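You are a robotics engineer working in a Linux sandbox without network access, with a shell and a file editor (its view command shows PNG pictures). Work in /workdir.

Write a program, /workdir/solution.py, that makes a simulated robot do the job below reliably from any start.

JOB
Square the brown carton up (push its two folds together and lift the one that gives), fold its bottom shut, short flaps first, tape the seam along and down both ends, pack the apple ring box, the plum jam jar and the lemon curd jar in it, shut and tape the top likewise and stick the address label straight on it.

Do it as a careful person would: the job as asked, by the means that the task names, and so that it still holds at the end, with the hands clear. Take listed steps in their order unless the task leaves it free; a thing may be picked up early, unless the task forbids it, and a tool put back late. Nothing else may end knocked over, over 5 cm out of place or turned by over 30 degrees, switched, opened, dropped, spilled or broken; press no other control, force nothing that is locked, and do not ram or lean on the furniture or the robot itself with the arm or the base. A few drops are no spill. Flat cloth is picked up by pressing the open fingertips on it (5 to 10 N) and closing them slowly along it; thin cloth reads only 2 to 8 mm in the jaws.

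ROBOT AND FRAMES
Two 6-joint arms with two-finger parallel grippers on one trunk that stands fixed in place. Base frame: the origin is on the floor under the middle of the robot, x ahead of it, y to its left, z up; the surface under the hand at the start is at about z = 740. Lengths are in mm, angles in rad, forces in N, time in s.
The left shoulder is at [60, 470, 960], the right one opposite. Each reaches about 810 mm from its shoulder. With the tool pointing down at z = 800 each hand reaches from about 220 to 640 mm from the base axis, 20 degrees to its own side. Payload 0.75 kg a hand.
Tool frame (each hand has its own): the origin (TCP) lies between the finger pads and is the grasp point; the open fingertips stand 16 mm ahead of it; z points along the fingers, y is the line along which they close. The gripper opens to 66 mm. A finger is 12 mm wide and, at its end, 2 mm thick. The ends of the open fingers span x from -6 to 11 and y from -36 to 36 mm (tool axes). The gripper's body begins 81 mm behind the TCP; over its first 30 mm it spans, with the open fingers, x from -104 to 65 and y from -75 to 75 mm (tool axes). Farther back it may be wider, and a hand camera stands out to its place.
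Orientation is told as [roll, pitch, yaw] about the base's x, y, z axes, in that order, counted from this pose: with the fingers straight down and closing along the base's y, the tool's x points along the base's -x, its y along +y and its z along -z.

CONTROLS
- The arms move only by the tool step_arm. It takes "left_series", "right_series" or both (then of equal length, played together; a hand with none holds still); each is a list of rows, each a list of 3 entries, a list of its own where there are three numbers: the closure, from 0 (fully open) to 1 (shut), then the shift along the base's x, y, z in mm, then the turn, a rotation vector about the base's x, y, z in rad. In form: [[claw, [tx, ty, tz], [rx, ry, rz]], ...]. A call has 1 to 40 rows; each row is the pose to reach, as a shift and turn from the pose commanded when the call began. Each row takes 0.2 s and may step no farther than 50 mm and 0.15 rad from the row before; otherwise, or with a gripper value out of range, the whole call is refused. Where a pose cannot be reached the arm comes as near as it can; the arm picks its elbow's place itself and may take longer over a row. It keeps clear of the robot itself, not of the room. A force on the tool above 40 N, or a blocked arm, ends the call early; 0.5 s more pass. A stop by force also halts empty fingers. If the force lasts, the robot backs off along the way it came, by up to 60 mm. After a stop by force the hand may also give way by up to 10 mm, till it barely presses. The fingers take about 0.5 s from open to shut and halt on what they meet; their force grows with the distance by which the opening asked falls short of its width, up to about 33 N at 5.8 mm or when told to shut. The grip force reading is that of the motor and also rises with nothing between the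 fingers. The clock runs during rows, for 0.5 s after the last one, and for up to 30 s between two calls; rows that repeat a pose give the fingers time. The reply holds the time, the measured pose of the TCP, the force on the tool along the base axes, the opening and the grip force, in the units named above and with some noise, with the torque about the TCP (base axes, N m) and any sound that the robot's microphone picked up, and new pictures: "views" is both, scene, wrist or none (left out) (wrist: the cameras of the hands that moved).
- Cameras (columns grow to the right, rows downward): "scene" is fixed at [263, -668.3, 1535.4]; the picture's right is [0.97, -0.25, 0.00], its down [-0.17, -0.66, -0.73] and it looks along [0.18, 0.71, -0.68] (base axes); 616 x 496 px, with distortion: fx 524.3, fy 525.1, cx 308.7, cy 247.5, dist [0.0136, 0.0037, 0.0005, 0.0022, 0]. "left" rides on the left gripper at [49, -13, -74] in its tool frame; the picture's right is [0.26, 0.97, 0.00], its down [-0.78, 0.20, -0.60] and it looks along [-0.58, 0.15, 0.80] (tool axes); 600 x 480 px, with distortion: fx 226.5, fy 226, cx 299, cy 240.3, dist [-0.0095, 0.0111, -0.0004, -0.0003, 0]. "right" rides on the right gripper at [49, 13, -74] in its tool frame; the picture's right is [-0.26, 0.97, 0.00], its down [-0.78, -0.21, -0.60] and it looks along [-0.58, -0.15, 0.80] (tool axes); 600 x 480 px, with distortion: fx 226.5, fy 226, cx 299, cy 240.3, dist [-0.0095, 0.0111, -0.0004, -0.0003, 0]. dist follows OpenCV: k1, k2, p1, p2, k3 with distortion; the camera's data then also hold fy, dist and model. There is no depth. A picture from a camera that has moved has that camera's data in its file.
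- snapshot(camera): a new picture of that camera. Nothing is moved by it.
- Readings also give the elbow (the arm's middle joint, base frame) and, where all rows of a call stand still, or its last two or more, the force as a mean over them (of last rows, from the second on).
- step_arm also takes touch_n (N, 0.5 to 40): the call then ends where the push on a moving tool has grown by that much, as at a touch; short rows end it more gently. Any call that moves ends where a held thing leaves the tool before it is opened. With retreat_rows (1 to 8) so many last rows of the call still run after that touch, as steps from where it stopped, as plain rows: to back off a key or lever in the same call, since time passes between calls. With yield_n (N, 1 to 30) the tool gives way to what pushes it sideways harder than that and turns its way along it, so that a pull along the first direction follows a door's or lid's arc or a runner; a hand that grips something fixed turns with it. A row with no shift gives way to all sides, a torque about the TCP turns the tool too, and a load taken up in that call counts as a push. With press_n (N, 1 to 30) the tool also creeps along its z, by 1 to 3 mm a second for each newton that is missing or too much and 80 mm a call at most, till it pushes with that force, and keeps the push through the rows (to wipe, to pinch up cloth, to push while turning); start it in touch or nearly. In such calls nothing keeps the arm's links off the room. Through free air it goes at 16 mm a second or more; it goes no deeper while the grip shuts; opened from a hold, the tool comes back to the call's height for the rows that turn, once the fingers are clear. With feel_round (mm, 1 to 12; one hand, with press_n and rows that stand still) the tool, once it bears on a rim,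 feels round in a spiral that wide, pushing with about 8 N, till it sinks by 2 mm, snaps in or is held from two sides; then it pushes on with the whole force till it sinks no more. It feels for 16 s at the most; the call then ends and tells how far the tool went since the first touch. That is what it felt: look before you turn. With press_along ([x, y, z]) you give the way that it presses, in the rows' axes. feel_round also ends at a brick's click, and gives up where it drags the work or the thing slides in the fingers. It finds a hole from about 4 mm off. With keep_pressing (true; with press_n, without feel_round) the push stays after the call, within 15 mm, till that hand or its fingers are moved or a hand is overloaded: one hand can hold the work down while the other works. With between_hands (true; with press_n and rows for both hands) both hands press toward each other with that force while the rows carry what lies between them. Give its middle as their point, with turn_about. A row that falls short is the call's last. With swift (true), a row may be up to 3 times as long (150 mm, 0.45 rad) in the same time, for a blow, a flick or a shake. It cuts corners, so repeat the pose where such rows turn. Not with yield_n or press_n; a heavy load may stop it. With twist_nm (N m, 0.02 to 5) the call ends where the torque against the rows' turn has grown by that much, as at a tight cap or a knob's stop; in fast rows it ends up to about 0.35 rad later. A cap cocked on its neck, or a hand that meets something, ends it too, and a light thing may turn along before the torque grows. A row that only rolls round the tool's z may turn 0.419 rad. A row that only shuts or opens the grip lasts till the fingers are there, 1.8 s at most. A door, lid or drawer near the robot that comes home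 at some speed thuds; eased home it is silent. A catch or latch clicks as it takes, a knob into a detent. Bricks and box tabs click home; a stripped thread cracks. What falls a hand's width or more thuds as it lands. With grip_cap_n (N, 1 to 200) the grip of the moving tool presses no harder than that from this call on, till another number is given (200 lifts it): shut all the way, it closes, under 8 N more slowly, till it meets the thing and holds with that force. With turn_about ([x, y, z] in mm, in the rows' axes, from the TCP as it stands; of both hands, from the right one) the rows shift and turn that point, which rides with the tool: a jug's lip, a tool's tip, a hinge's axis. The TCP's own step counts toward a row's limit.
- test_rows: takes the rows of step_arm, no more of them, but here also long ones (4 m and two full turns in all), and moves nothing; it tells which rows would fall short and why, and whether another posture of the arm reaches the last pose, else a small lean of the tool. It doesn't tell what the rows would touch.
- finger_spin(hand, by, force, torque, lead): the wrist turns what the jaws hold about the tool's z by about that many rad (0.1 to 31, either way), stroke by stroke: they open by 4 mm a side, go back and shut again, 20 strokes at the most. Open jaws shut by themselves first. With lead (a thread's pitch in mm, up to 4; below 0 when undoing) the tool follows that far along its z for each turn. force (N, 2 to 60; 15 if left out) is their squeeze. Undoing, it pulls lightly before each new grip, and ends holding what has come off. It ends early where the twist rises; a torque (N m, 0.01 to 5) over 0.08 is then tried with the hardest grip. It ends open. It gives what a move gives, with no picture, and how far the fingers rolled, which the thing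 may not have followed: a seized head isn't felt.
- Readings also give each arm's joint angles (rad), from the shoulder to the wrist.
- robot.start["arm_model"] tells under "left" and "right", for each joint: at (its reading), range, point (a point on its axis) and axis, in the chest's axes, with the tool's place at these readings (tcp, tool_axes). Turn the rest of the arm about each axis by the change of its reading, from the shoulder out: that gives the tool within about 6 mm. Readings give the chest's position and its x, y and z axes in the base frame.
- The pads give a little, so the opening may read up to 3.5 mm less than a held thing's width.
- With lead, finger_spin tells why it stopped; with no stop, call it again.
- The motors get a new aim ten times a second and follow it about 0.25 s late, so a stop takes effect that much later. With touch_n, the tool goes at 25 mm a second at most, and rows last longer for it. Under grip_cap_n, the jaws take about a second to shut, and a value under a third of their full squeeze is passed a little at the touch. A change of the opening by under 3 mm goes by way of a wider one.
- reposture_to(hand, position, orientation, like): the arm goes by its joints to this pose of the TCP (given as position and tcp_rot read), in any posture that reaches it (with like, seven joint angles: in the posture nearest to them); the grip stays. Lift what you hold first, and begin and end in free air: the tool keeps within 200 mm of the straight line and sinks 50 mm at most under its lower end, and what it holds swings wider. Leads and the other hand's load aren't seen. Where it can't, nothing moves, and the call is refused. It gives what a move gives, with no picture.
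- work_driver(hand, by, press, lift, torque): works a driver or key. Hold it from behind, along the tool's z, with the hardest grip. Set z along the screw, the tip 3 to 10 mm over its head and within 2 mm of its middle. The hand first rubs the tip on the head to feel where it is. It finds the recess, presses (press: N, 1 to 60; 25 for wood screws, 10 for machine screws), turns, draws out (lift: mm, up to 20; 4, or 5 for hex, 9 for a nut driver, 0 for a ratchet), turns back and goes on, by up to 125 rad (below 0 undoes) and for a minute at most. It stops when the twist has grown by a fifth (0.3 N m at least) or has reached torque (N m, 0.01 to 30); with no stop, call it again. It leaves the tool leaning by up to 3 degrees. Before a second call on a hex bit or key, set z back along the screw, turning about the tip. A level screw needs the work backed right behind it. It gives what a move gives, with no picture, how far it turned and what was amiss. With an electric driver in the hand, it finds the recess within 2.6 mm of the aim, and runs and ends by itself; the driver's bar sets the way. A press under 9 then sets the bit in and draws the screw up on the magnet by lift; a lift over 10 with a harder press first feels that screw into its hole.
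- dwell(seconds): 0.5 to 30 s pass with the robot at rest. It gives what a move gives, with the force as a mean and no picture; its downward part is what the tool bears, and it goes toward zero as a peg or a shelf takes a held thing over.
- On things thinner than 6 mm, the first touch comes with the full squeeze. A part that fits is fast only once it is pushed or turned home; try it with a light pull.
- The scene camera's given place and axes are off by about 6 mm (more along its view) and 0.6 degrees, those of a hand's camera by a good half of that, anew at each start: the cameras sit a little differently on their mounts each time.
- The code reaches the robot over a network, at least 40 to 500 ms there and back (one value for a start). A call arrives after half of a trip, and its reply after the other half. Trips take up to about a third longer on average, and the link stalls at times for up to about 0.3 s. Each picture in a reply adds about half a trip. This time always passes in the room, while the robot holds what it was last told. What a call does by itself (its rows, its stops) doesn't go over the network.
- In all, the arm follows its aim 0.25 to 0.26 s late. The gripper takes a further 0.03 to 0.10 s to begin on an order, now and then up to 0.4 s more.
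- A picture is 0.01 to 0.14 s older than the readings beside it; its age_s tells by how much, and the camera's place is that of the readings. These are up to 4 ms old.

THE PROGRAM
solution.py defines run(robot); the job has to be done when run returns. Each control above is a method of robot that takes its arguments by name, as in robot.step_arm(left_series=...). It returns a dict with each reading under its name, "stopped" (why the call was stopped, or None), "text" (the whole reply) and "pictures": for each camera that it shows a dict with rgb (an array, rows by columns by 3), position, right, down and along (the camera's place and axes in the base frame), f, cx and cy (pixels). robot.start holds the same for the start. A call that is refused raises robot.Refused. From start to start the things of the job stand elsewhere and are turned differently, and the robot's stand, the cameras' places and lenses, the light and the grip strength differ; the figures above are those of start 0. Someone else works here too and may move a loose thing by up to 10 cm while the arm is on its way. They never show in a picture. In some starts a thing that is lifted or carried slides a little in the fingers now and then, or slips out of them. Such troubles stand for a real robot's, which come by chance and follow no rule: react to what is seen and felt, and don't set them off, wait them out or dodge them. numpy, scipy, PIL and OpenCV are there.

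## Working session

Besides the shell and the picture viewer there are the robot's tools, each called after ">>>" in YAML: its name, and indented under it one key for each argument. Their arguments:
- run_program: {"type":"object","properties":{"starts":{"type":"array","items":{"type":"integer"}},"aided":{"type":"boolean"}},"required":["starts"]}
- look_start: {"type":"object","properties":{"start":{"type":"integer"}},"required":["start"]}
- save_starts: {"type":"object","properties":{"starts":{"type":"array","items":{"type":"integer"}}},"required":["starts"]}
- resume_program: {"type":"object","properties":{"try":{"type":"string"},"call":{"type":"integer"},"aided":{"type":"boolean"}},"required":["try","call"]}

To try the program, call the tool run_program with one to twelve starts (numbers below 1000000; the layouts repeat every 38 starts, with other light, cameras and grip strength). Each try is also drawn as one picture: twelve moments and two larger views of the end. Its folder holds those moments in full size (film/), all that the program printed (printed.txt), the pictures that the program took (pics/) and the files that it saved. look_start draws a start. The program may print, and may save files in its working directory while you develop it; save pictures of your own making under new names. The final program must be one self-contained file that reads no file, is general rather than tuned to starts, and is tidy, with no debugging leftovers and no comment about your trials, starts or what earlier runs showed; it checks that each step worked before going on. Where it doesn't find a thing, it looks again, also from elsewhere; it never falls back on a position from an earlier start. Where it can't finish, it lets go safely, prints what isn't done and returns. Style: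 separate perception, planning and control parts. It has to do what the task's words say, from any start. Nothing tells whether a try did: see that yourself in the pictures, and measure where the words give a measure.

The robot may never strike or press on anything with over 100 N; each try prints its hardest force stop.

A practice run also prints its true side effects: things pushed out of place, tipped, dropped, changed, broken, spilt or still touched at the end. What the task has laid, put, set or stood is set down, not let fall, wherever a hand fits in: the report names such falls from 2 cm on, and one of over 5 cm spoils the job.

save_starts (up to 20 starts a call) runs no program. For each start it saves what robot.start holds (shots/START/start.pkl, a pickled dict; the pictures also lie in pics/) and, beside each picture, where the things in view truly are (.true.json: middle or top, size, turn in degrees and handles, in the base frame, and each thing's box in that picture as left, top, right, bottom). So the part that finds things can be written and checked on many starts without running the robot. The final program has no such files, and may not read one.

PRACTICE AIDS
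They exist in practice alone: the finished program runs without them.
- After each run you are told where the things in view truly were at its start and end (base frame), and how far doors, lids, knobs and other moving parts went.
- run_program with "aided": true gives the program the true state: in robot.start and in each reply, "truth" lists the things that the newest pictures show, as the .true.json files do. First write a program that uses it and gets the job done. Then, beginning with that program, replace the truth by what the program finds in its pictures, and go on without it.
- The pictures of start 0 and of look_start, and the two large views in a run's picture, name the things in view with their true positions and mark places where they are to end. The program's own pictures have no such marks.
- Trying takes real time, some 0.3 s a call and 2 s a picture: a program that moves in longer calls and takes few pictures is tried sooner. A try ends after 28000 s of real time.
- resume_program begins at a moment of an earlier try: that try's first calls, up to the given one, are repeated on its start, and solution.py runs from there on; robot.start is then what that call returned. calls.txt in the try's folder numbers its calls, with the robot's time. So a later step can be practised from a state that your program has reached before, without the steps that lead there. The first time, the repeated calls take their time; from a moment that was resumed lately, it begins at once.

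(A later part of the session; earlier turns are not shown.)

```bash
cd /workdir; cat src/5_control.py; cat dev/hook.py; cat dev/build.sh
```

```text
# =============================================================================
# Control
# =============================================================================

FRICTION = np.radians(vec(0.08, 0.66, 0.40, 0.18, 0.20, 0.15))   # by which each joint trails
SOFTNESS = np.radians(vec(0.95, 0.17, 0.12, 0.70, 0.60, 2.00))   # rad for a N m at each joint
OPENING = 66.0

Row = namedtuple("Row", "command closure goal way push")


class Arm:
    """One arm: where it is, where it was sent, and what it carries and presses with."""

    def __init__(self, body, hand, reply):
        self.body, self.hand = body, hand
        self.nominal = self.chain = Chain(hand)
        self.mount = np.zeros(6)
        self.let_go()
        self.read(reply)
        self.closure = float(np.clip(1 - self.gap / OPENING, 0, 1))
        self.start_over()

    def read(self, reply):
        def reading(name):
            return np.array(reply[f"{self.hand}_{name}"], float)

        self.read_pose = Pose(reading("position"),
                              Rotation.from_euler("xyz", reading("tcp_rot")).as_matrix() @ DOWN)
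        coarse = np.delete(reading("joint angles"), 2)
        fine = self.nominal.nearest(self.read_pose, coarse)
        self.q = fine if fine is not None and np.abs(fine - coarse).max() < 0.05 else coarse
        self.force, self.gap = reading("wrist_force"), float(reading("finger_gap"))

    def start_over(self):
        """Take the present posture as the one that was asked for."""
        self.goal, self.way, self.push, self.trim = self.q, np.zeros(6), ZERO, ZERO
        self.aim, self.command = self.pose, self.command_for(self.q, self.way, ZERO)
        self.astray = True

    def calibrate(self, errors):
        self.chain, self.mount = Chain(self.hand, errors[:6], errors[6:9]), errors[9:]
        self.aim = self.chain.pose(self.goal)

    def carry(self, mass, centre, balls=(), point=FINGERTIP[2] * Z):
        """Note a load (kg), its covering balls and the point that presses; tool frame."""
        self.load, self.held, self.point = (mass, centre), np.reshape(balls, (-1, 4)), point

    def let_go(self):
        self.carry(0.0, ZERO)

    @property
    def pose(self):
        return self.chain.pose(self.q)

    @property
    def flipped(self):
        return bool(self.goal[4] < 0)

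    @property
    def tip(self):
        p, R = self.pose
        return p + R[:, 2] * FINGERTIP[2]

    def miss(self):
        """From where the pressing point is to where it should be."""
        pose = self.pose
        return self.aim.p - pose.p + (self.aim.R - pose.R) @ self.point

    def shape(self, closure=None):
        gap = self.gap if closure is None else OPENING * (1 - closure)
        return np.vstack([gripper_balls(self.hand, gap), self.held])

    def balls(self):
        middles, radii = self.chain.balls(self.q, self.shape())
        return middles[0], radii

    def command_for(self, q, way, push):
        """Pose to command so that the soft joints come to rest at q while pressing with push."""
        elbow, wrist, p, R = self.nominal.links(q + np.vstack([np.zeros(6), np.eye(6) * 1e-5]))
        moment = (0.97 * elbow + 0.46 * wrist + 0.115 * (wrist + R[..., 2] * 45)
                  + 0.6 * (wrist + R @ vec(-12, 0, 105)) + self.load[0] * (p + R @ self.load[1])
                  - 0.165 * elbow)
        work = 9.81 * moment[:, 2] + (p + R @ self.point) @ push
        torque = (work[1:] - work[0]) / 1e-5 / 1000
        return self.nominal.pose(q + FRICTION * way + SOFTNESS * torque)

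    def go(self, *poses, push=None, closure=None, **options):
        """Move along straight lines; see Body.go."""
        return self.body.go({self.hand: list(poses)}, {self.hand: push}, {self.hand: closure}, **options)

    def shift(self, *shifts, **options):
        return self.go(*[moved(self.aim, d) for d in shifts], **options)

    def grip(self, closure, hold=4, **options):
        return self.go(self.aim, closure=closure, hold=hold, **options)

    def settle(self, tolerance=0.7, rounds=2):
        """Trim away what the model of the joints has missed."""
        for _ in range(rounds):
            if np.abs(self.miss()).max() > tolerance:
                self.trim = np.clip(self.trim + self.miss(), -20, 20)
                self.go(self.aim)


class Body:
    """Both arms and the link to the robot."""

    def __init__(self, robot):
        self.robot, self.reply = robot, robot.start
        self.arms = {hand: Arm(self, hand, robot.start) for hand in HANDS}
        self.scene_errors = np.zeros(6)

    def take(self, reply):
        self.reply = reply
        for arm in self.arms.values():
            arm.read(reply)

    def calibrate(self, errors):
        self.scene_errors = errors["scene"]
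        for hand, arm in self.arms.items():
            arm.calibrate(errors[hand])

    def other(self, arm):
        return self.arms[LEFT if arm.hand == RIGHT else RIGHT]

    def view_of(self, name, picture):
        blockers = [np.column_stack(arm.balls()) for arm in self.arms.values()]
        view = View(name, picture, np.vstack(blockers), self.arms.get(name))
        if name in self.arms:
            chain = self.arms[name].chain
            return view.corrected(np.r_[chain.offsets, chain.shoulder - Chain(name).shoulder,
                                        self.arms[name].mount])
        return view.corrected(self.scene_errors)

    def snapshot(self, name):
        self.take({**self.reply, **self.robot.snapshot(camera=name)})
        return self.view_of(name, self.reply["pictures"][name])

    def go(self, poses, pushes=None, closures=None, step=30, least=1, hold=1, learn=None, most=25):
        """Move hands along straight lines through their poses, in step with each other.

        The pushes are reached at the end and then stay.  With learn, a mask over
        the base's axes, what is missed at the end is added to the later moves.
        """
        goals = {hand: [] for hand in poses}
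        for targets in itertools.zip_longest(*poses.values()):
            legs = {}
            for hand, target in zip(poses, targets):
                arm = self.arms[hand]
                start = arm.chain.pose(goals[hand][-1] if goals[hand] else arm.goal)
                legs[hand] = start, start if target is None else moved(target, arm.trim)
            far = max(max(norm(b.p - a.p) / step, norm(spin_of(b.R @ a.R.T)) / min(0.1, step / 80))
                      for a, b in legs.values())
            count = max(int(np.ceil(far - 1e-6)), least, 1)
            for (hand, (a, b)), i in itertools.product(legs.items(), range(count)):
                arm, pose = self.arms[hand], between(a, b, (i + 1) / count)
                q = arm.chain.solve(pose, arm.flipped)
                if arm.chain.room(q) < 0 or np.abs(q - (goals[hand] or [arm.goal])[-1]).max() > 1:
                    raise Unreachable(f"the {hand} hand cannot get to {pose.p.round()}")
                goals[hand].append(q)
        self.play(goals, pushes or {}, closures or {}, hold)
        for hand in poses:
            arm = self.arms[hand]
            arm.aim = poses[hand][-1]
            if learn is not None:
                arm.trim = np.clip(arm.trim + 0.8 * learn * arm.miss(), -most, most)

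    def play(self, goals, pushes, closures, hold):
        """Send each hand through its list of postures."""
        rows = {}
        for hand, postures in goals.items():
            arm = self.arms[hand]
            push = arm.push if pushes.get(hand) is None else pushes[hand]
            closure = arm.closure if closures.get(hand) is None else closures[hand]
            rows[hand] = [Row(arm.command, arm.closure, arm.goal, arm.way, arm.push)]
            for i, q in enumerate(postures + postures[-1:] * hold):
                share, last = min(1, (i + 1) / len(postures)), rows[hand][-1]
                way = np.clip(last.way + (q - last.goal) / np.radians(0.12), -1, 1)
                force = arm.push + (push - arm.push) * share
                rows[hand].append(Row(arm.command_for(q, way, force),
                                      arm.closure + (closure - arm.closure) * share, q, way, force))
        steps, i = list(zip(*rows.values())), 1
        while i < len(steps):
            pairs = list(zip(steps[i - 1], steps[i]))
            if any(norm(b.command.p - a.command.p) > 48
                   or norm(spin_of(b.command.R @ a.command.R.T)) > 0.145 for a, b in pairs):
                steps.insert(i, [b._replace(command=between(a.command, b.command, 0.5)) for a, b in pairs])
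            else:
                i += 1
        for i in range(1, len(steps), 40):
            self.send(dict(zip(rows, zip(*steps[i:i + 40]))))

    def send(self, rows):
        series = {}
        for hand, part in rows.items():
            p, R = self.arms[hand].command
            series[hand + "_series"] = [[float(np.clip(row.closure, 0, 1)), (row.command.p - p).tolist(),
                                         spin_of(row.command.R @ R.T).tolist()] for row in part]
        self.take(self.robot.step_arm(**series))
        short = [hand for hand in rows if f"{hand} hand out of reach" in self.reply["text"]]
        for hand, part in rows.items():
            arm = self.arms[hand]
            arm.command, arm.closure, arm.goal, arm.way, arm.push = part[-1]
            if self.reply["stopped"] or hand in short:
                arm.start_over()
        if self.reply["stopped"] or short:
            raise Stopped(self.reply["stopped"] or f"the {short[0]} hand fell short")

    def space(self, arm, boxes, closure=None):
        return Space(arm.chain, arm.shape(closure), boxes, self.other(arm).balls())

    def travel(self, arm, pose, boxes, flipped=None, closure=None, margin=25):
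        """Go to a pose by a free route, with the wrist bent as it is unless told otherwise."""
        for bent in (arm.flipped, not arm.flipped) if flipped is None else (flipped,):
            end = arm.chain.solve(pose, bent)
            if arm.chain.room(end) > 0:
                break
        else:
            raise Unreachable(f"the {arm.hand} hand cannot get to {pose.p.round()}")
        for attempt in range(3):
            try:
                self.follow(arm, self.space(arm, boxes, closure).route(arm.goal, end, margin, attempt), closure)
                break
            except Stopped:
                if attempt == 2:
                    raise
        if arm.astray:
            arm.command, arm.astray = arm.command_for(arm.q, arm.way, ZERO), False
            self.swing(arm, [end], closure)
        arm.aim, arm.trim = pose, ZERO

    def follow(self, arm, route, closure):
        pending, last = [], arm.goal
        for q in route:
            if q[4] * last[4] < 0:
                middle, reach = last[4] / (last[4] - q[4]), 0.25 / abs(last[4] - q[4])
                self.swing(arm, pending + [last + (q - last) * max(0, middle - reach)], closure)
                self.bend_over(arm, last + (q - last) * min(1, middle + reach))
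                pending = []
            pending.append(q)
            last = q
        self.swing(arm, pending, closure)
        if np.abs(arm.q - last).max() > 0.2:
            arm.start_over()
            raise Stopped(f"the {arm.hand} arm did not follow its route")

    def swing(self, arm, postures, closure=None):
        """Move the joints evenly from one posture to the next."""
        goals = [arm.goal]
        for q in postures:
            line = np.linspace(goals[-1], q, 40)
            _, _, p, _ = arm.chain.links(line)
            far = np.linalg.norm(np.diff(p, axis=0), axis=1).max() * 39
            count = max(far / 36, np.abs(q - goals[-1]).max() / 0.12, norm((q - goals[-1])[3:]) / 0.14)
            goals += list(np.linspace(goals[-1], q, int(count) + 2)[1:])
        self.play({arm.hand: goals[1:]}, {arm.hand: ZERO}, {arm.hand: closure}, 1)

    def bend_over(self, arm, q):
        """Pass the straight wrist, which rows of poses cannot be trusted to do."""
        command = arm.command_for(q, np.zeros(6), ZERO)
        try:
            self.take(self.robot.reposture_to(
                hand=arm.hand, position=command.p.tolist(), like=np.insert(q, 2, 0).tolist(),
                orientation=Rotation.from_matrix(command.R @ DOWN).as_euler("xyz").tolist()))
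            arm.command, arm.goal, arm.way, arm.astray = command, q, np.zeros(6), False
        except self.robot.Refused:
            self.swing(arm, [q])
        if np.abs(arm.q - q).max() > 0.3:
            arm.start_over()
            raise Stopped(f"the {arm.hand} wrist did not bend over")


# ---------------------------------------------------------------- dev harness
import pickle,time,os,glob,copyreg
np.set_printoptions(precision=1,suppress=True,linewidth=200)
_LOG=[None]
def log(*a):
    if _LOG[0] is None: _LOG[0]=open('log.txt','w')
    print(*a,file=_LOG[0],flush=True)
class Spy:
    def __init__(s,r):
        s.r=r; s.start=r.start; s.Refused=r.Refused; s.n=0; s.T={}; s.seen=set(); s.o=r.start; s.see(r.start)
    def see(s,o):
        if o.get('truth'): s.seen=set()
        for t in o.get('truth') or []: k=t['name'].replace('brown carton ',''); s.T[k]=t; s.seen.add(k)
        x=[l for l in o.get('text','').split('\n') if l and not l.startswith(('left_','right_','left joints','right joints','time','chest','pictures','truth','taken','stopped: None'))]
        if x and s.n: log('   txt #%d'%s.n,' | '.join(x)[:200])
        s.o={**s.o,**o}
    def __getattr__(s,k):
        if k.startswith('__'): raise AttributeError(k)
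        f=getattr(s.r,k)
        def call(**a):
            try: o=f(**a)
            except s.Refused as e: log('   REFUSED',k,str(e)[:100]); raise
            s.n+=1; s.see(o); return o
        return call
def _pack(v):
    d=dict(v.__dict__); d['rgb']=cv2.imencode('.jpg',v.rgb[...,::-1],[1,98,cv2.IMWRITE_JPEG_SAMPLING_FACTOR,cv2.IMWRITE_JPEG_SAMPLING_FACTOR_444])[1]
    return {k:(tuple(x) if isinstance(x,Pose) else x) for k,x in d.items() if k!='cache'}
def unpack(d):
    v=View.__new__(View); v.__dict__.update(d); v.rgb=cv2.imdecode(d['rgb'],1)[...,::-1].copy(); v.given=Pose(*d['given']); v.cache={}
    if 'tool' in d: v.tool=Pose(*d['tool'])
    return v
import io,traceback,sys
TRACE=(); STOP=99; SKIP=(); VERBOSE=True; PATCH=[]
class _P(pickle.Pickler):
    def persistent_id(s,o):
        if isinstance(o,Spy): return 'robot'
        if isinstance(o,type) and globals().get(o.__name__) is o: return 'c'+o.__name__
def _dumps(o): f=io.BytesIO(); _P(f).dump(o); return f.getvalue()
def _loads(b,r):
    class U(pickle.Unpickler):
        def persistent_load(s,k): return r if k=='robot' else globals()[k[1:]]
    return U(io.BytesIO(b)).load()
def _i(v): return '['+' '.join('%.0f'%x for x in v)+']'
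def _flaps(T): return ' '.join('%s=%.0f'%(k[0]+k.split()[1][0],t['now']) for k,t in sorted(T.items(),key=lambda kt:kt[0].split()[::-1]) if 'now' in t and (abs(t['now'])>1.5 and 'flap' in k or k=='left wall'))
def _true_carton(r):
    T=r.T
    if 'brown carton' not in T or 'back wall' not in T: return None
    a,b=vec(*T['brown carton']['centre']),vec(*T['back wall']['centre']); m=(a+b)/2
    ax=vec(*T.get('front top flap',T['back wall'])['axis']); ax=ax if abs(ax[2])<.7 else vec(*T['left wall']['axis'])
    return vec(*m,wrapped(azimuth(ax),180),T['brown carton']['tilt'])
def _true_place(r,name):
    T=r.T
    if name==FLAT_CARTON:
        c=T.get('brown carton'); return c and vec(*(vec(*c['centre'])+heading(c['yaw'])*80)[:2],c['yaw'],c['centre'][2],c['tilt'])
    t=T.get('blue tape gun' if name==GUN else name); return t and vec(*t['centre'][:2],t['yaw']+90*(name==LABEL),t['centre'][2],t['tilt'])
def run(robot):
    r=Spy(robot); job=Job(r); first=0; states={}; kept=[]; t0=time.time()
    def key(o): return (o['time'],*o['left_position'],*o['right_position'])
    if robot.start['time']>0:
        best=(25,)
        for f in sorted(glob.glob('/workdir/runs/*/state.pkl'))[::-1][:60]:
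            for k,x in pickle.load(open(f,'rb')).items():
                e=np.abs(vec(*k[1:])-key(robot.start)[1:]).max()+abs(k[0]-robot.start['time'])/(1+.01*k[0])
                if e<best[0]: best=(e,f,x)
        first,r.n,T,job=_loads(best[2],r); r.T={**T,**r.T}; job.body.take(robot.start); log('restored',best[:2],first)
    depth=[0]
    def hands(): return ' '.join('%s%s m%s F%s g%.0f'%(a.hand[0],_i(a.tip),_i(a.miss()),_i(a.force),a.gap) for a in job.body.arms.values())
    def wrap(name):
        f=getattr(Job,name)
        def g(s,*a,**k):
            log('%s> %s #%d t=%.0f'%(' '*depth[0],name,r.n,r.o['time']),*[x if isinstance(x,(str,int,float)) else x.hand if isinstance(x,Arm) else _i(x) if isinstance(x,np.ndarray) else '' for x in a]); depth[0]+=1
            try: out=f(s,*a,**k)
            finally: depth[0]-=1
            tc=_true_carton(r); log('%s< %s'%(' '*depth[0],name),out if out is not None else '',tc is not None and _i(tc),_flaps(r.T)); return out
        setattr(Job,name,g)
    for n,f in list(vars(Job).items()):
        if callable(f) and n not in('__init__','steps','travel','space','spaces','pictures','rest','tour','clamp','trim_together','set_flaps','hold_gun','label_way','look_again','look_at_carton','look_at_gun','search','carry','leave_walls','reach_for_walls') and not n.startswith('_'): wrap(n)
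    def keep(tag,views,*more):
        kept.append((tag,r.n,[_pack(v) for v in views],{k:dict(t,seen=k in r.seen) for k,t in r.T.items()},*more))
        with open('views.pkl','ab') as f: pickle.dump(kept.pop(),f)
    G=globals(); _find,_fc,_fh,_go,_cal=find,find_carton,find_in_hand,Body.go,calibrate
    def find_(views,name,*a,**k):
        x=_find(views,name,*a,**k); t=_true_place(r,name)
        log('     find #%d'%r.n,name,x is not None and _i(x),'err',x is not None and t is not None and np.r_[x[:2]-t[:2],wrapped(x[2]-t[2],180)*(len(KINDS[name].yaws)>1)],'true',t is not None and _i(t))
        if len(views)<5 or name==GUN: keep('find',views,name,a,k)
        return x
    def fc(views,c,span):
        x,f=_fc(views,c,span); t=_true_carton(r)
        log('     carton #%d'%r.n,span,_i(x[:4]),'moved',_i(np.subtract(x[:3],c[:3])),'err',t is not None and np.subtract(x[:3],t[[0,1,3]]),'share %.2f n %d'%f[1:],c[4:],_flaps(r.T))
        keep('carton',views,tuple(c),span); return x,f
    def fh(view,lines,exp):
        x=_fh(view,lines,exp); log('     in hand #%d'%r.n,x and (x.p-exp.p,np.degrees(spin_of(x.R@exp.R.T)))); keep('hand',[view],tuple(exp)); return x
    def go(s,poses,*a,**k):
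        try: _go(s,poses,*a,**k)
        finally:
            fr=[f for f in traceback.extract_stack()[:-1] if f.name not in('go','shift','grip','g','clamp')][-1]
            if VERBOSE: log('       #%d %s:%d'%(r.n,fr.name[:10],fr.lineno),hands())
            if any(t in f.name for t in TRACE for f in traceback.extract_stack()):
                r.snapshot(camera='scene'); x=''
                if job.in_hand is not None:
                    v=s.snapshot(RIGHT); ih=_fh(v,GUN_LINES,job.in_hand); c=job.scene.carton; T=r.T['blue tape gun']; rel=lambda p:_i([(p-c.rim)@c.e,(p-c.rim)@c.n,p[2]-c.rim[2]-2])
                    s_=turn(c.n,11.2)@unit(vec(*T['centre'])-T['handles'][0]); tr=vec(*T['centre'])+139*s_-50.5*np.cross(-c.n,s_)
                    g=ih and compose(job.right.pose,ih); x='roller true %s seen %s slant %.0f/%.0f'%(rel(tr),g and rel(g.p+g.R@ROLLER),-np.degrees(np.arcsin(s_@c.e)),-np.degrees(np.arcsin(g.R[:,0]@c.e)) if g else 99)
                tc=_true_carton(r); log('            T',tc is not None and _i(tc),_flaps(r.T),x)
    def cal(views,m):
        o=_cal(views,m); log('     cal',o[1],o[2]); return o
    G.update(find=find_,find_carton=fc,find_in_hand=fh,calibrate=cal); Body.go=go
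    for p in PATCH: p(job,r)
    steps=job.steps()
    for i,(what,step) in list(enumerate(steps))[first:]:
        reply=job.body.reply; job.body.reply=None; states[key(r.o)]=_dumps((i,r.n,r.T,job)); job.body.reply=reply; pickle.dump(states,open('state.pkl','wb'))
        if i>STOP: return print('stop at',i,'#%d'%r.n)
        log('== %d %s #%d t=%.0f real=%.0f'%(i,what,r.n,r.o['time'],time.time()-t0))
        if i in SKIP: continue
        try: step()
        except (Trouble,robot.Refused) as e:
            w='/'.join('%s:%d'%(f.name,f.lineno) for f in traceback.extract_tb(e.__traceback__) if f.name not in('g','run'))
            log('FAIL',e,w); print('FAIL',i,'#%d'%r.n,str(e)[:100],w); job.pictures(job.left,job.right); return
        except Exception: log(traceback.format_exc()); print(traceback.format_exc()[-600:]); return
    log('== done #%d t=%.0f real=%.0f'%(r.n,r.o['time'],time.time()-t0)); print('done')
#!/bin/bash
# build.sh            -> final solution.py
# build.sh dev [exp]  -> with harness (and an experiment that overrides run)
cd /workdir; cat src/[0-9]*.py > tmp/sol.py
if [ "$1" = dev ]; then cat tmp/sol.py dev/hook.py ${2:+dev/$2.py} > solution.py; cat tmp/sol.py dev/hook.py > tmp/sold.py; else cp tmp/sol.py solution.py; fi
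python3 -m py_compile solution.py
```

```bash
cd /workdir; sed -n 1,400p src/6_job.py
```

```text
# =============================================================================
# The job
# =============================================================================

EVERY_WAY = np.ones(3)


def require(condition, complaint):
    if not condition:
        raise Trouble(complaint)


class Job:
    """The steps of the job, and the looks and moves that they share."""

    def __init__(self, robot):
        self.body = Body(robot)
        self.left, self.right = self.body.arms.values()
        self.scene = None
        self.in_hand = None    # the gun's pose in the right tool's frame, while it is held

    def steps(self):
        return [("find the things", self.survey),
                ("make room for the carton", self.make_room),
                ("square the carton up", self.square_up),
                ("stand the carton bottom up", self.roll),
                ("fold the bottom shut", self.fold_shut),
                ("tape the bottom", self.tape),
                ("lay the carton down", self.roll),
                ("stand the carton upright", self.roll),
                ("pack the goods", self.pack_goods),
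                ("fold the top shut", self.fold_shut),
                ("tape the top", self.tape),
                ("stick the label on", self.stick_label)]

    # ---- looking ------------------------------------------------------------

    def travel(self, arm, pose, *without, **options):
        self.body.travel(arm, pose, self.scene.solids(*without), **options)

    def space(self, arm, *without, closure=None):
        return self.body.space(arm, self.scene.solids(*without), closure)

    def pictures(self, *arms):
        return [self.body.snapshot(name) for name in ["scene"] + [arm.hand for arm in arms]]

    def rest(self, arm):
        """Bring a hand out of the way, to where its camera has the work in view."""
        side = -arm.chain.sign
        pose = viewpoint(vec(340, 290 if side > 0 else -430, 1090), vec(420, -115 + 170 * side, 800), 90 * side)
        self.travel(arm, pose, flipped=False, closure=0)

    def tour(self, arm, target, count, solids=None):
        """Pictures of a target from different sides."""
        solids = solids or self.scene.solids()
        options = [option for distance in (330, 400)
                   for option in viewpoints(self.body.space(arm, solids, 0), target, distance, (8, 25, 42))]
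        for _, pose in varied(options, arm.goal, count) if options else ():
            try:
                self.body.travel(arm, pose, solids, False, 0)
            except Unreachable:
                continue
            yield self.body.snapshot(arm.hand)

    def survey(self):
        """Calibrate the arms and cameras on the mat, and find the things round it."""
        mat = rough_mat([self.body.snapshot("scene")])
        if mat is None:
            mat = rough_mat(self.pictures(self.left, self.right))
        require(mat is not None, "the mat is not in view")
        self.scene = Scene(mat)
        unknown = [slab(0, 1000, -1200, 600, 830), slab(mat[0] + 200, 1000, mat[1] - 300, mat[1] + 300, 1005)]
        self.rest(self.right)
        views = []
        for count in (6, 4):
            for arm in self.left, self.right:
                views += self.tour(arm, level(mat, MAT), count, unknown)
                views += self.tour(arm, level(mat - Y * 340 * arm.chain.sign, 780), 1, unknown)
                self.rest(arm)
            views += self.pictures(self.left, self.right)
            errors, self.scene.mat, marks = calibrate(views, mat)
            good = [view.name for view, found in zip(views, marks) if found > 60]
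            if min(good.count(hand) for hand in HANDS) >= 5:
                break
        else:
            raise Trouble("the cameras could not be calibrated")
        self.body.calibrate(errors)
        for name in (FLAT_CARTON, GUN, LABEL, *GOODS):
            self.search(name, views)

    def search(self, name, views):
        """Find a thing anywhere on its part of the table, looking from more sides if need be."""
        side = {FLAT_CARTON: 0, GUN: -1}.get(name, 1)
        middle = self.scene.mat + Y * 330 * side
        place = find(views, name, middle, 230 if side > 0 else 160, self.scene.mat)
        if place is None:
            arm = self.left if side > 0 else self.right
            self.rest(self.body.other(arm))
            views = list(self.tour(arm, level(middle, 780), 3))
            self.rest(arm)
            place = find(views + self.pictures(), name, middle, 300, self.scene.mat)
        require(place is not None, f"the {name} is not to be seen")
        self.scene.places[name] = place

    def look_again(self, name, *arms):
        """Find a thing anew from where the hands are; tells how far it is from where it was."""
        before, views = self.scene.places[name], self.pictures(*arms)
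        place = find(views, name, level(before, 0), 25, self.scene.mat)
        if place is None:
            self.search(name, views)
            return np.inf
        self.scene.places[name] = place
        turned = wrapped(place[2] - before[2], 180) if len(KINDS[name].yaws) > 1 else 0
        return norm(np.r_[place[:2] - before[:2], turned])

    def look_at_carton(self, *arms, free=()):
        """Find the opened carton anew; free hands may be moved for that.  Tells how far it went."""
        before, views = self.scene.carton, self.pictures(*arms)
        for span, arm in [(24, None), (120, None)] + [(120, arm) for arm in free]:
            if arm:
                views = list(self.tour(arm, before.middle, 2))
                self.rest(arm)
                views += self.pictures()
            carton, found = find_carton(views, before, span)
            if found.share > (0.48 if span < 40 else 0.42) and found.count > 40:
                self.scene.carton = carton
                return norm(np.subtract(carton[:3], before[:3]))
        raise Trouble("the carton is not to be seen as it should be")

    # ---- moving the goods ---------------------------------------------------

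    def spaces(self, closure=0):
        return {arm.hand: self.space(arm, closure=closure) for arm in (self.left, self.right)}

    def pick(self, arm, name, toward, hold):
        """Take one of the goods up; False if it has to be planned anew."""
        place = self.scene.places[name]
        self.rest(self.body.other(arm))
        self.travel(arm, moved(grasp(name, place, toward, hold), Z * 70), flipped=False, closure=0, margin=20)
        if self.look_again(name, arm) > 12:
            return False
        place = self.scene.places[name]
        if name == APPLES:
            toward += wrapped(place[2] - toward, 180)
        pose = grasp(name, place, toward, hold)
        arm.go(moved(pose, Z * 30), step=14)
        arm.settle(1)
        arm.go(pose, step=6)
        arm.grip(1)
        thing = solid(name, place)
        along = [-32, 0, 32] if name == APPLES else [0]
        balls = [[*(thing.centre + thing.R[:, 0] * s - pose.p) @ pose.R, 44] for s in along]
        arm.carry(0.15, (thing.centre - pose.p) @ pose.R, balls, ZERO)
        arm.go(moved(grasp(name, place, toward, hold), Z * 30), step=8)
        if not 40 < arm.gap < 56:
            arm.let_go()
            arm.grip(0)
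            arm.shift(Z * 40)
            self.look_again(name, arm)
            return False
        del self.scene.places[name]
        return True

    def carry(self, arm, pose, height):
        """Carry what is held to a pose, in straight lines by way of a height if that can be done."""
        space = self.space(arm)
        for extra, drawn_in in itertools.product((0, 50), (0, 40, 80)):
            way = [Pose(level(p + unit(FLAT * (arm.chain.shoulder - p)) * drawn_in, height + extra), R)
                   for p, R in (arm.aim, pose)]
            if space.bend_for([arm.aim] + way + [pose], -30, [False]) is False and space.bend_for(way, 8, [False]) is False:
                return arm.go(*way, pose, step=20)
        return self.travel(arm, pose, flipped=False, margin=15)

    def move(self, name, plan):
        """Move one of the goods on the table, unless it is not where the plan takes it to be."""
        arm = self.body.arms[plan.hand]
        if not self.pick(arm, name, plan.start_heading, plan.hold):
            return
        on_mat = (np.abs(plan.place - self.scene.mat)[:2] < MAT_HALF + 10).all()
        pose = moved(grasp(name, plan.place, plan.end_heading, plan.hold._replace(cant=0)), Z * 2 * on_mat)
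        self.carry(arm, moved(pose, Z * 25), 895)
        arm.settle(1.5, 1)
        arm.let_go()
        arm.go(pose, step=5)
        arm.grip(0)
        arm.shift(Z * 70, step=12)
        self.scene.places[name] = plan.place
        self.look_again(name, arm)
        self.rest(arm)

    def pack_goods(self):
        """Pack with the right hand; the left one brings what is beyond its reach."""
        scene = self.scene
        for attempt in range(20):
            waiting = [name for name in GOODS if name in scene.places]
            if not waiting:
                return
            self.centre_carton(30)
            spaces = self.spaces()
            ready = {name: grasp_headings(scene, spaces[RIGHT], name, scene.places[name], PACKING_HOLD)
                     for name in waiting}
            name = next((name for name in waiting if ready[name]), None)
            if name is None:
                waiting.sort(key=lambda name: norm(scene.places[name][:2] - (310, 60)))
                plans = ((name, planner(scene, spaces, name))
                         for planner in (plan_relay, plan_parking) for name in waiting)
                name, plan = next((item for item in plans if item[1]), (None, None))
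                require(plan, f"the {waiting[0]} is out of reach")
                self.move(name, plan)
            elif self.pick(self.right, name, ready[name][0], PACKING_HOLD):
                second_jar = name != APPLES and not {JAM, CURD} & set(scene.places)
                self.put_in(name, -1 if name == APPLES else 1, -1 if second_jar else 1)
        raise Trouble("the goods could not be picked up")

    def put_in(self, name, end, side):
        """Set what the right hand holds down in the carton, toward an end and a side."""
        arm = self.right

        def over(inward, height):
            return in_carton(self.scene.carton, name, end, side, inward, height)

        self.carry(arm, over(20, 190), 1000)
        if self.look_at_carton(self.left, arm) > 1:
            arm.go(over(20, 190))
        arm.settle(1.5, 1)
        arm.go(over(12, 60), step=14)
        arm.go(over(0, 15), step=8)
        arm.let_go()
        arm.go(over(0, -2), step=4)
        arm.grip(0, hold=2, least=4)
        arm.go(over(4, 30), step=6)
        arm.go(over(19, 150), step=15)
        arm.shift(Z * 30)

    # ---- squaring -----------------------------------------------------------

    def make_room(self):
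        """Move the goods that are in the way, and slide the flat carton to where both hands reach it."""
        scene = self.scene
        for attempt in range(14):
            place, room = plan_squaring(scene, self.spaces(0.4))
            require(room, "there is no room to square the carton")
            hindering = [name for name in GOODS
                         if hinders(name, scene.places[name], room, 3) or in_the_way(scene, name, scene.places[name])]
            if hindering:
                plans = ((name, plan_parking(scene, self.spaces(), name, room)) for name in hindering)
                name, plan = next((item for item in plans if item[1]), (None, None))
                require(plan, f"the {hindering[0]} cannot be moved out of the way")
                self.move(name, plan)
            elif place is scene.places[FLAT_CARTON]:
                return
            else:
                self.slide_flat_carton(place)
        raise Trouble("the flat carton is out of reach")

    def slide_flat_carton(self, goal):
        def on_top(place, height):
            return tip(level(place, 754 + height), lean(heading(place[2] + 180), 12))

        arm, start = self.right, self.scene.places[FLAT_CARTON]
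        self.rest(self.left)
        self.travel(arm, on_top(start, 60), flipped=False, closure=0)
        if self.look_again(FLAT_CARTON, self.left, arm) > 12:
            return
        start = self.scene.places[FLAT_CARTON]
        arm.go(on_top(start, 8), step=15)
        arm.go(on_top(start, 0), push=-Z * 7, least=4)
        pull = unit_rows(level(goal - start, 0)) * 2.5
        for share in (0.3, 0.6, 0.85, 1):
            arm.go(on_top(start + (goal - start) * share, 0), push=pull - Z * 7, step=6, least=3, learn=FLAT)
        arm.go(Pose(arm.pose.p - arm.trim, arm.aim.R), push=ZERO, least=3)
        arm.shift(Z * 120)
        self.scene.places[FLAT_CARTON] = goal
        self.rest(arm)
        self.look_again(FLAT_CARTON, self.left, arm)

    def square_up(self):
        """Open the flat carton past square, so that it springs back to it, and leave it on a short wall."""
        body, scene, left, right = self.body, self.scene, self.left, self.right

        def squeeze(crease, u, opened, rocked, force, *tilts):
            *poses, line = squeezing(crease, u, opened, rocked, tilts)
            body.go({LEFT: poses[:1], RIGHT: poses[1:]}, {LEFT: line * force, RIGHT: -line * force}, step=10)

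        for height, force in (0, 16), (1.5, 17), (-1.5, 18), (3, 19), (0, 20), (-3, 20):
            self.make_room()
            for arm, pose in zip((left, right), at_folds(scene.places[FLAT_CARTON], 16, 70)):
                self.travel(arm, pose, flipped=False, closure=0.4, margin=15)
            if self.look_again(FLAT_CARTON, left, right) > 8:
                continue
            place = scene.places[FLAT_CARTON]
            u = heading(place[2])
            crease = level(place, MAT) + u * 25
            self.lift_fold(place, 6.8 + height, force)
            squeeze(crease, u, 35, 3, 11, 15, 40)
            if 355 < norm(left.tip - right.tip) < 373:
                break
            body.go({LEFT: [at_folds(place, 3, 0)[0]], RIGHT: [at_folds(place, 2, 9)[1]]}, step=8)
            body.go({hand: [pose] for hand, pose in zip(HANDS, at_folds(place, 14, 10))},
                    {LEFT: ZERO, RIGHT: ZERO}, least=3)
            body.go({hand: [pose] for hand, pose in zip(HANDS, at_folds(place, 16, 70))})
        else:
            raise Trouble("the fold does not give")
        del scene.places[FLAT_CARTON]
        for stage in (50, 10, 9, 18, 35), (70, 27, 7, 23, 35), (100, 43, 6, 42, 38), (135, 58, 8, 58, 46):
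            squeeze(crease, u, *stage)
        require(norm(left.tip - right.tip) < 185, "the carton slipped from between the hands")
        nearest = min(footprint(solid(name, scene.places[name]))[:, 1].min() for name in GOODS)
        spot = scene.spot(0)
        goal = vec(spot[0], min(spot[1] + 80, nearest - 62), MAT)
        for at, along in (crease + Z * 20, u), (goal + Z * 20, -Y), (goal, -Y):
            squeeze(at, along, 135, 58, 8, 58, 46)
        for stage in (125, 68, 3, 60, 52), (110, 75, 2, 60, 55), (100, 78, 0, 60, 55):
            squeeze(goal, -Y, *stage)
        right.shift(-Y * 35, step=10)
        body.go({LEFT: [moved(left.aim, vec(0, 35, 15))], RIGHT: [moved(right.aim, vec(0, -10, 60))]}, step=10)
        body.go({LEFT: [moved(left.aim, vec(-20, 60, 50))], RIGHT: [moved(right.aim, vec(-20, -50, 90))]})
        scene.carton = Carton(goal[0] - 3, goal[1] - 84, 0, 8, 0, "open", "open")

    def lift_fold(self, place, height, force):
        """Push the folds together, the right fingertips in the crack of theirs, and lift that one."""
        body, left, right = self.body, self.left, self.right
        u = heading(place[2])
        body.go({hand: [pose] for hand, pose in zip(HANDS, at_folds(place, 13, 20))}, step=15, learn=FLAT)
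        body.go({LEFT: [at_folds(place, 6, -4)[0]], RIGHT: [at_folds(place, 8, height)[1]]}, step=6)
        right.settle(0.6)
        body.go({LEFT: [at_folds(place, 3, -4)[0]], RIGHT: [at_folds(place, 2, height)[1]]},
                {LEFT: u * 6, RIGHT: -u * 8}, least=4)
        for angle, share in (4, 0.75), (8, 1):
            line = u * cos(angle) + Z * sin(angle)
            fold = level(place, MAT + height) - u * 185 + line * 372
            body.go({LEFT: [left.aim], RIGHT: [tip(fold, right.aim.R)]},
                    {LEFT: u * force * share * 0.7, RIGHT: -line * force * share}, step=8)

    # ---- moving the opened carton -------------------------------------------

    def reach_for_walls(self, poses_for, flipped, closure):
        """Bring both hands near the long walls, to poses that follow the carton as it is seen."""
        for attempt in range(4):
            for hand, pose in poses_for(self.scene.carton).items():
                self.travel(self.body.arms[hand], pose, flipped=flipped, closure=closure, margin=20)
            if self.look_at_carton(self.left, self.right) < 10:
                return
        raise Trouble("the carton does not stay in its place")

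    def clamp(self, poses, n, force, **options):
        self.body.go({hand: [step[hand] for step in poses] for hand in HANDS},
                     {LEFT: -n * force, RIGHT: n * force}, **options)

    def trim_together(self, mask):
        """Trim away what both hands miss in the mean, which leaves their squeeze as it is."""
        miss = (self.left.miss() + self.right.miss()) / 2
        for arm in self.left, self.right:
            arm.trim = np.clip(arm.trim + mask * miss, -25, 25)

    def roll(self):
        """Clamp the carton by its long walls and roll it a quarter turn away from the robot."""
        rolls = self.scene.carton.rolls
        ahead, above, first, last_tilt = ((0, 42, -90, 65), (-5, 15, -80, 50), (-18, 50, -90, 42))[rolls]

        def hold(carton):
            return carton.middle + carton.e * ahead + Z * above

        def wall(carton):
            return 82 + (0 if rolls % 2 else 100 * abs(sin(carton.skew)))

        if rolls == 1:
            self.centre_carton(45)
        else:
            self.look_at_carton(self.left, self.right, free=(self.right, self.left))
        self.reach_for_walls(lambda c: clamping(hold(c) + Z * 30, c.yaw, first, wall(c) + 36, 65), True, 0.2)
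        carton = self.scene.carton
        after = Carton(*self.scene.spot(rolls + 1), 0, rolls + 1, carton.bottom, carton.top)
        start = hold(carton)
        end = after.middle + after.e * above - Z * ahead
        self.clamp([clamping(start, carton.yaw, first, wall(carton) + 18, 65)], carton.n, 0, step=15)
        self.trim_together(EVERY_WAY)
        self.clamp([clamping(start, carton.yaw, first, 82, 65)], carton.n, 0, step=8)
        self.clamp([clamping(start, carton.yaw, first, 82, 65)], carton.n, 7, least=4)
        require(150 < norm(self.left.tip - self.right.tip) < 190, "the carton is not between the hands")

        def rolled(share, height):
            return clamping(level(start + (end - start) * share, height), carton.yaw + (after.yaw - carton.yaw) * share,
                            first + 90 * share, 82, 65 + (last_tilt - 65) * share)

        top = 945 if rolls else 955
        self.clamp([rolled(i / 9, top + min(0, end[2] + 40 - top) * max(0, i - 5) / 4) for i in range(10)],
                   after.n, 7, step=12)
        for height in range(32, -33, -8):
            self.trim_together(FLAT * (height > 10))
            self.clamp([rolled(1, end[2] + height)], after.n, 7, step=6)
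            borne = -(self.left.miss()[2] + self.right.miss()[2]) / 2
            if height == 32:
                unborne = borne
            elif borne - unborne > 4:
                break
        self.clamp([rolled(1, end[2] + height + 5)], after.n, 0, least=3)
        self.scene.carton = after
```

```bash
cd /workdir; sed -n 400,750p src/6_job.py
```

```text
        self.scene.carton = after
        self.leave_walls()

    def leave_walls(self):
        e, n = self.scene.carton.e, self.scene.carton.n
        for out, shift, step in (28, ZERO, 8), (45, Z * 70 - e * 10, 25):
            self.body.go({LEFT: [moved(self.left.aim, shift + n * out)],
                          RIGHT: [moved(self.right.aim, shift - n * out)]}, step=step)

    def centre_carton(self, tolerance):
        """Find the standing carton and, if it is too far off, slide it to the work spot between both hands."""
        def hold(carton, up=0, half_gap=82):
            return clamping(carton.middle + Z * (up + (-25 if carton.rolls == 1 else 25)), carton.yaw, 0, half_gap, 50)

        goal = self.scene.spot(self.scene.carton.rolls)
        for attempt in range(4):
            self.look_at_carton(self.left, self.right, free=(self.right, self.left))
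            off = goal - self.scene.carton[:3]
            if norm(off[:2]) < tolerance and abs(off[2]) < tolerance / 3:
                return
            self.reach_for_walls(lambda c: hold(c, 30, 125), False, 0)
            start = carton = self.scene.carton
            self.clamp([hold(carton, 0, 100)], carton.n, 0, step=15)
            self.clamp([hold(carton)], carton.n, 6, step=5)
            for share in (0.3, 0.6, 0.9, 1, 1):
                carton = Carton(*(start[:3] + (goal - start[:3]) * share), *start[3:])
                self.clamp([hold(carton)], carton.n, 6, step=8)
                self.trim_together(EVERY_WAY * 0.7)
            self.clamp([hold(carton)], carton.n, 0, least=3)
            self.scene.carton = carton
            self.leave_walls()
        raise Trouble("the carton could not be moved to where the hands reach it")

    # ---- folding ------------------------------------------------------------

    def set_flaps(self, state):
        self.scene.carton = self.scene.carton._replace(**{"bottom" if self.scene.carton.rolls == 1 else "top": state})

    def fold_shut(self):
        """Fold the upper flaps in, short ones first; the left hand ends holding both long ones."""
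        self.centre_carton(22)
        self.fold_near_flap()
        self.fold_far_flap()
        self.fold_left_flap()
        self.fold_right_flap()
        self.hand_over()

    def fold_near_flap(self):
        """Fold the near flap and press on it; the right hand backs the carton up at the far flap."""
        body, left, right = self.body, self.left, self.right
        for attempt in range(4):
            carton = self.scene.carton
            self.travel(left, moved(at_near_flap(carton, 0), Z * 5 - carton.e * 35), flipped=False, closure=1)
            self.travel(right, moved(at_far_flap(carton, 0, 55), Z * 50 + carton.e * 15), flipped=False, closure=0)
            if self.look_at_carton(left, right) < 10:
                break
            self.rest(right)
            self.centre_carton(22)
        carton = self.scene.carton
        e = carton.e
        body.go({LEFT: [moved(at_near_flap(carton, 0), -e * 10)], RIGHT: [moved(at_far_flap(carton, 0, 55), e * 12)]},
                step=8, learn=EVERY_WAY)
        for near, far, force in (0, 0, 0), (14, 12, 4), (30, 24, 4), (46, 32, 3.5), (60, 34, 2.5), (74, 32, 1.5):
            body.go({LEFT: [at_near_flap(carton, near)], RIGHT: [at_far_flap(carton, far, 55)]},
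                    {LEFT: e * force - Z * 6 * sin(near), RIGHT: -e * force}, step=8, learn=EVERY_WAY * (near < 65))
        left.trim = left.trim * FLAT
        body.go({LEFT: [at_near_flap(carton, 95)], RIGHT: [at_far_flap(carton, 24, 55)]},
                {LEFT: -Z * 20, RIGHT: ZERO}, step=4)
        self.set_flaps(None)
        require(abs(left.miss()[2]) < 9, "the near flap is not down")
        right.shift(e * 18 + Z * 20, step=10)

    def fold_far_flap(self):
        """Fold the far flap with one right finger; the other one comes to rest on the near flap."""
        left, right = self.left, self.right
        self.look_at_carton(left, right)
        carton = self.scene.carton
        e = carton.e
        right.trim = ZERO
        for clear in 22, 10:
            right.go(moved(at_far_flap(carton, 14), e * clear), step=8, learn=EVERY_WAY)
        for angle in 16, 30, 44, 58, 72, 84:
            right.go(at_far_flap(carton, angle), push=-3 * (e * cos(angle) + Z * sin(angle)),
                     step=8, learn=EVERY_WAY, most=12)
        right.trim = right.trim * FLAT
        right.go(at_far_flap(carton, 95), push=-Z * 18, step=4, least=3)
        require(abs(right.miss()[2]) < 9, "the far flap is not down")
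        left.go(moved(left.aim, Z * 35 - e * 30), push=ZERO, step=8)
        left.shift(Z * 40 - e * 70)

    def fold_left_flap(self):
        """Push the left flap over with one finger, which then stays on it, and draw the right hand out."""
        body, left, right = self.body, self.left, self.right

        def over(angle, radius):
            return at_left_flap(self.scene.carton, angle, radius)

        n = self.scene.carton.n
        self.travel(left, moved(over(0, 66), n * 30 + Z * 20), flipped=False, closure=0, margin=15)
        self.look_at_carton(left, right)
        left.go(moved(over(0, 66), n * 10), step=10, learn=EVERY_WAY)
        for angle in 2, 16, 32, 48, 62:
            if angle == 48:
                self.look_at_carton(left, right)
            body.go({LEFT: [over(angle, 66 - angle / 12)], RIGHT: [right.aim]},
                    {LEFT: -n * 4 * cos(angle) - Z * 5, RIGHT: n * 2.5 * cos(angle) - Z * 18}, step=8)
            left.trim = np.clip(left.trim + 0.6 * left.miss(), -15, 15)
        require(norm(left.miss()) < 20, "the left flap does not fold")
        body.go({LEFT: [over(*stage) for stage in ((68, 60), (74, 59), (80, 58), (86, 57))],
                 RIGHT: [moved(right.aim, Z * up - n * back) for up, back in ((20, 15), (45, 19), (72, 22), (100, 25))]},
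                {LEFT: -Z * 8, RIGHT: ZERO}, step=7)
        left.trim = left.trim * FLAT
        left.go(over(90, 57), push=-Z * 20, least=3)
        require(abs(left.miss()[2]) < 10, "the left flap is not down")

    def fold_right_flap(self):
        right = self.right

        def over(angle, inward):
            c = self.scene.carton
            return tip(behind_flap(c.rim - c.n * (106 - inward), c.n, 66, angle), lean(c.n, 35))

        n = self.scene.carton.n
        self.travel(right, moved(over(0, 0), -n * 31 + Z * 4), flipped=False, closure=0.4)
        self.look_at_carton(self.left, right)
        for stage in (0, 0), (15, 3), (30, 5), (45, 5), (60, 5):
            right.go(over(*stage), push=n * 3 - Z * 2, step=8, learn=EVERY_WAY, most=15)
        for angle in 75, 88:
            right.go(over(angle, 5), push=-Z * 6, step=8, learn=EVERY_WAY, most=15)
        require(right.tip[2] < self.scene.carton.rim[2] + 15, "the right flap is not down")
        self.set_flaps("shut")

    def hand_over(self):
        """Put the left fingertips on both long flaps, near the robot, and free the right hand."""
        left, right = self.left, self.right
        self.look_at_carton(left, right)
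        carton = self.scene.carton
        n, R = carton.n, lean(heading(carton.yaw - 35), 50)
        point = carton.rim - carton.e * 32 - n * 2 + Z * 8
        left.trim = ZERO
        left.go(moved(left.aim, Z * 75 + n * 25), push=ZERO, step=12)
        above = tip(point + n * 45 + Z * 85, R)
        left.go(steeper_between(left.aim, above), above)
        for aside, up in (28, 56), (12, 28), (0, 5):
            left.go(tip(point + n * aside + Z * up, R), push=-Z * 3, step=8, learn=EVERY_WAY)
        left.trim = left.trim * FLAT
        left.go(tip(point - Z * 4, R), push=-Z * 22, least=3)
        right.go(moved(right.aim, Z * 80 - n * 40), push=ZERO, step=12)
        require(left.tip[2] < carton.rim[2] + 16, "the long flaps are not down")

    # ---- taping -------------------------------------------------------------

    def tape(self):
        self.take_gun()
        self.run_tape()
        self.left.go(moved(self.left.aim, vec(0, 60, 70)), push=ZERO)
        self.put_gun_back()
        self.rest(self.left)
        self.rest(self.right)
        self.look_at_carton(self.left, self.right)

    def take_gun(self):
        arm = self.right
        for attempt in range(5):
            pose = compose(lying_gun(self.scene.places[GUN]), GUN_GRIP)
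            self.travel(arm, moved(pose, Z * 80), flipped=False, closure=0.3, margin=20)
            if self.look_again(GUN, arm) > 12:
                continue
            pose = compose(lying_gun(self.scene.places[GUN]), GUN_GRIP)
            arm.go(moved(pose, Z * 30), step=12, learn=EVERY_WAY)
            arm.go(pose, step=8)
            arm.settle(1)
            arm.grip(1)
            self.hold_gun(inverse(GUN_GRIP))
            arm.shift(Z * 25, step=6)
            if 15 < arm.gap < 30 and self.look_at_gun():
                return arm.shift(Z * 130, step=15)
            self.put_gun_back()
        raise Trouble("the tape gun could not be picked up")

    def hold_gun(self, in_hand):
        balls = np.array([(34, 10, 0, 58), (*ROLLER, 30), (100, -35, 0, 30), (-130, -16, 0, 22), (-90, -16, 0, 22)])
        balls[:, :3] = in_hand.p + balls[:, :3] @ in_hand.R.T
        self.in_hand = in_hand
        self.right.carry(0.3, in_hand.p + in_hand.R @ vec(30, -5, 0), balls, in_hand.p + in_hand.R @ ROLLER)

    def look_at_gun(self):
        """Measure how the gun sits in the hand; False if it is not to be seen there."""
        in_hand = find_in_hand(self.body.snapshot(RIGHT), GUN_LINES, self.in_hand)
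        if in_hand is not None:
            self.hold_gun(in_hand)
        return in_hand is not None

    def put_gun_back(self):
        arm = self.right
        gun = lying_gun(self.scene.places[GUN])
        if norm(compose(arm.pose, self.in_hand).p - gun.p) > 50:
            self.travel(arm, compose(moved(gun, Z * 100), inverse(self.in_hand)), GUN, flipped=False)
            arm.go(compose(moved(gun, Z * 30), inverse(self.in_hand)), step=15)
        self.look_at_gun()
        pose = compose(gun, inverse(self.in_hand))
        arm.go(moved(pose, Z * 20), learn=EVERY_WAY)
        arm.let_go()
        arm.go(pose, step=5)
        arm.grip(0.3)
        self.in_hand = None
        arm.shift(Z * 90, step=15)
        require(self.look_again(GUN, arm) < 30, "the tape gun is not back in its place")

    def run_tape(self):
        """Lay tape up the far wall, along the seam and down the near wall, and cut it there."""
        arm, left = self.right, self.left

        def roller_at(along, up, slant):
            carton = self.scene.carton
            R = gun_axes(carton, slant)
            return compose(Pose(carton.rim + carton.e * along + Z * (2 + up) - R @ ROLLER, R), inverse(self.in_hand))

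        def roll_to(along, up, slant, facing=None, force=0, drag=0, least=1, hold=1):
            """Move the roller, pressing on a face whose normal is that far from the upright."""
            carton = self.scene.carton
            normal = ZERO if facing is None else carton.e * sin(facing) + Z * cos(facing)
            load = normal * force - np.cross(normal, carton.n) * drag
            across = gun_axes(carton, slant) @ unit(vec(36, 180, 0))
            give = 0.55 * load + 2.9 * across * (across @ load)
            arm.go(moved(roller_at(along, up, slant), -give), push=-load, step=5, least=least, hold=hold)
            miss = arm.miss()
            miss = miss - normal * (normal @ miss) if facing in (None, 0, 90, -90) else carton.n * (carton.n @ miss)
            arm.trim = np.clip(arm.trim + 0.7 * miss, -15, 15)

        self.travel(arm, roller_at(145, 30, 0), GUN, flipped=False, margin=20)
        require(self.look_at_gun(), "the tape gun is not in the hand")
        self.look_at_carton(left, arm)
        arm.go(roller_at(135, -45, 0), step=10, learn=EVERY_WAY)
        roll_to(126, -45, 0)
        roll_to(120.5, -45, 0, 90, 6, least=4, hold=3)
        for up in -25, -4:
            roll_to(120.5, up, 0, 90, 6, 2, least=3)
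        roll_to(121, 8, 0, 90, 1, 2, least=3)
        roll_to(118, 24, -2, least=3)
        require(self.look_at_gun(), "the tape gun is not in the hand")
        roll_to(98, 22, -4, least=3)
        roll_to(98, 12, -4, 0, 12, least=3)
        roll_to(60, 12, -6, 0, 14, 2)
        require(abs(arm.miss()[2]) < 10, "the tape gun is not on the seam")
        carton = self.scene.carton
        aside = tip(carton.rim + carton.n * 62 - carton.e * 10 + Z * 2, lean(heading(carton.yaw - 75), 50))
        left.go(moved(left.aim, Z * 30), push=ZERO, least=2)
        left.trim = ZERO
        left.go(steeper_between(left.aim, moved(aside, Z * 35)), moved(aside, Z * 35), closure=1, step=15, learn=FLAT)
        left.go(aside, push=-Z * 22, step=8)
        for along, slant in (20, -7), (-20, -8), (-60, -10), (-98, -14):
            roll_to(along, 12, slant, 0, 12, 2, least=3)
        roll_to(-108, 13, -22, 0, 5, 2, least=3)
        roll_to(-130, 10, -42, least=3)
        roll_to(-132, -14, -58, least=3)
        require(self.look_at_gun(), "the tape gun is not in the hand")
        for stage in (-120.5, -14, -58), (-120.5, -30, -58), (-120.5, -46, -57):
            roll_to(*stage, -90, 6, 2, least=4)
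        for stage in (-120.5, -46, -50), (-120.5, -46, -44), (-121.5, -46, -38):
            roll_to(*stage, -90, 6)
        roll_to(-145, -46, -42)
        arm.go(roller_at(-150, 50, -46), step=10)

    # ---- labelling ----------------------------------------------------------

    def label_way(self, pitch, aside):
        """Poses that take the label off its feeder."""
        place = self.scene.places[LABEL]
        u = heading(place[2])
        grip = label_grip(level(place, 815) - u * 40, u, pitch, aside)
        return [moved(grip, -u * back + Z * up) for back, up in
                ((50, 15), (28, 0), (0, 0), (15, 3), (40, 8), (80, 18), (105, 70))]

    def stick_label(self):
        body, scene, left, right = self.body, self.scene, self.left, self.right
        self.centre_carton(25)
        self.rest(right)
        for attempt in range(4):
            space = self.space(left, LABEL, closure=0.6)
            plans = [(pitch, aside) for aside in (-20, -30, -10, -40, 0) for pitch in (12, 17, 22)]
            plan = next((plan for plan in plans if space.bend_for(self.label_way(*plan), 6, [True])), None)
            require(plan, "the label is out of reach")
            self.travel(left, self.label_way(*plan)[0], flipped=True, closure=0.6, margin=15)
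            if self.look_again(LABEL, right) < 8:
                break
        _, near, grip, *pulls = self.label_way(*plan)
        left.go(near, step=8)
        left.settle()
        left.go(grip, step=6)
        left.settle()
        left.grip(1)
        left.go(*pulls, step=6)

        def over(along, up):
            c = scene.carton
            return label_grip(c.rim + c.n * 41 + c.e * along + Z * (2 + up), c.e, 17, plan[1])

        self.travel(left, over(-28, 75), flipped=True)
        self.look_at_carton(right)
        left.go(over(-28, 70))
        left.settle(1)
        for stage in (-29, 50), (-34, 35), (-38, 20), (-40, 11):
            left.go(over(*stage), step=5, learn=EVERY_WAY)
        carton = scene.carton

        def dab(along, aside=0):
            pose = tip(carton.rim + carton.n * (41 + aside) + carton.e * along + Z * 2, lean(carton.n, 20))
            right.go(moved(pose, Z * 14), step=12, learn=FLAT)
            right.go(pose, push=-Z * 8, step=4, least=3)
            right.go(moved(pose, Z * 14), push=ZERO, least=2)

        self.travel(right, tip(carton.rim + carton.n * 41 + carton.e * 42 + Z * 40, lean(carton.n, 20)), closure=1)
        dab(42)
        dab(10)
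        left.grip(0.85, hold=3)
        left.shift(-carton.e * 8 + Z, -carton.e * 25 + Z * 5, step=4)
        left.shift(-carton.e * 5 + Z * 60 + carton.n * 50)
        self.rest(left)
        for along, aside in (-20, 0), (-48, 24), (-48, -24), (48, -24), (48, 24):
            dab(along, aside)
        right.shift(Z * 60)
        self.rest(right)

    def give_up(self):
        """Put down what is held and draw both hands back, as far as that can be done."""
        def lift(arm):
            arm.go(moved(arm.pose, Z * 60), push=ZERO, step=10)

        moves = [lambda: lift(self.right), lambda: lift(self.left), lambda: self.in_hand and self.put_gun_back(),
                 lambda: self.rest(self.right), lambda: self.rest(self.left)]
        for move in moves if self.scene else ():
            try:
                move()
            except (Trouble, self.body.robot.Refused):
                continue


def run(robot):
    job = Job(robot)
    steps = job.steps()
    for i, (_, step) in enumerate(steps):
        try:
            step()
        except (Trouble, robot.Refused) as trouble:
            print(f"Stopped: {trouble}. Not done: {', '.join(what for what, _ in steps[i:])}.")
            return job.give_up()
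    print("The carton is packed, taped and labelled.")
```

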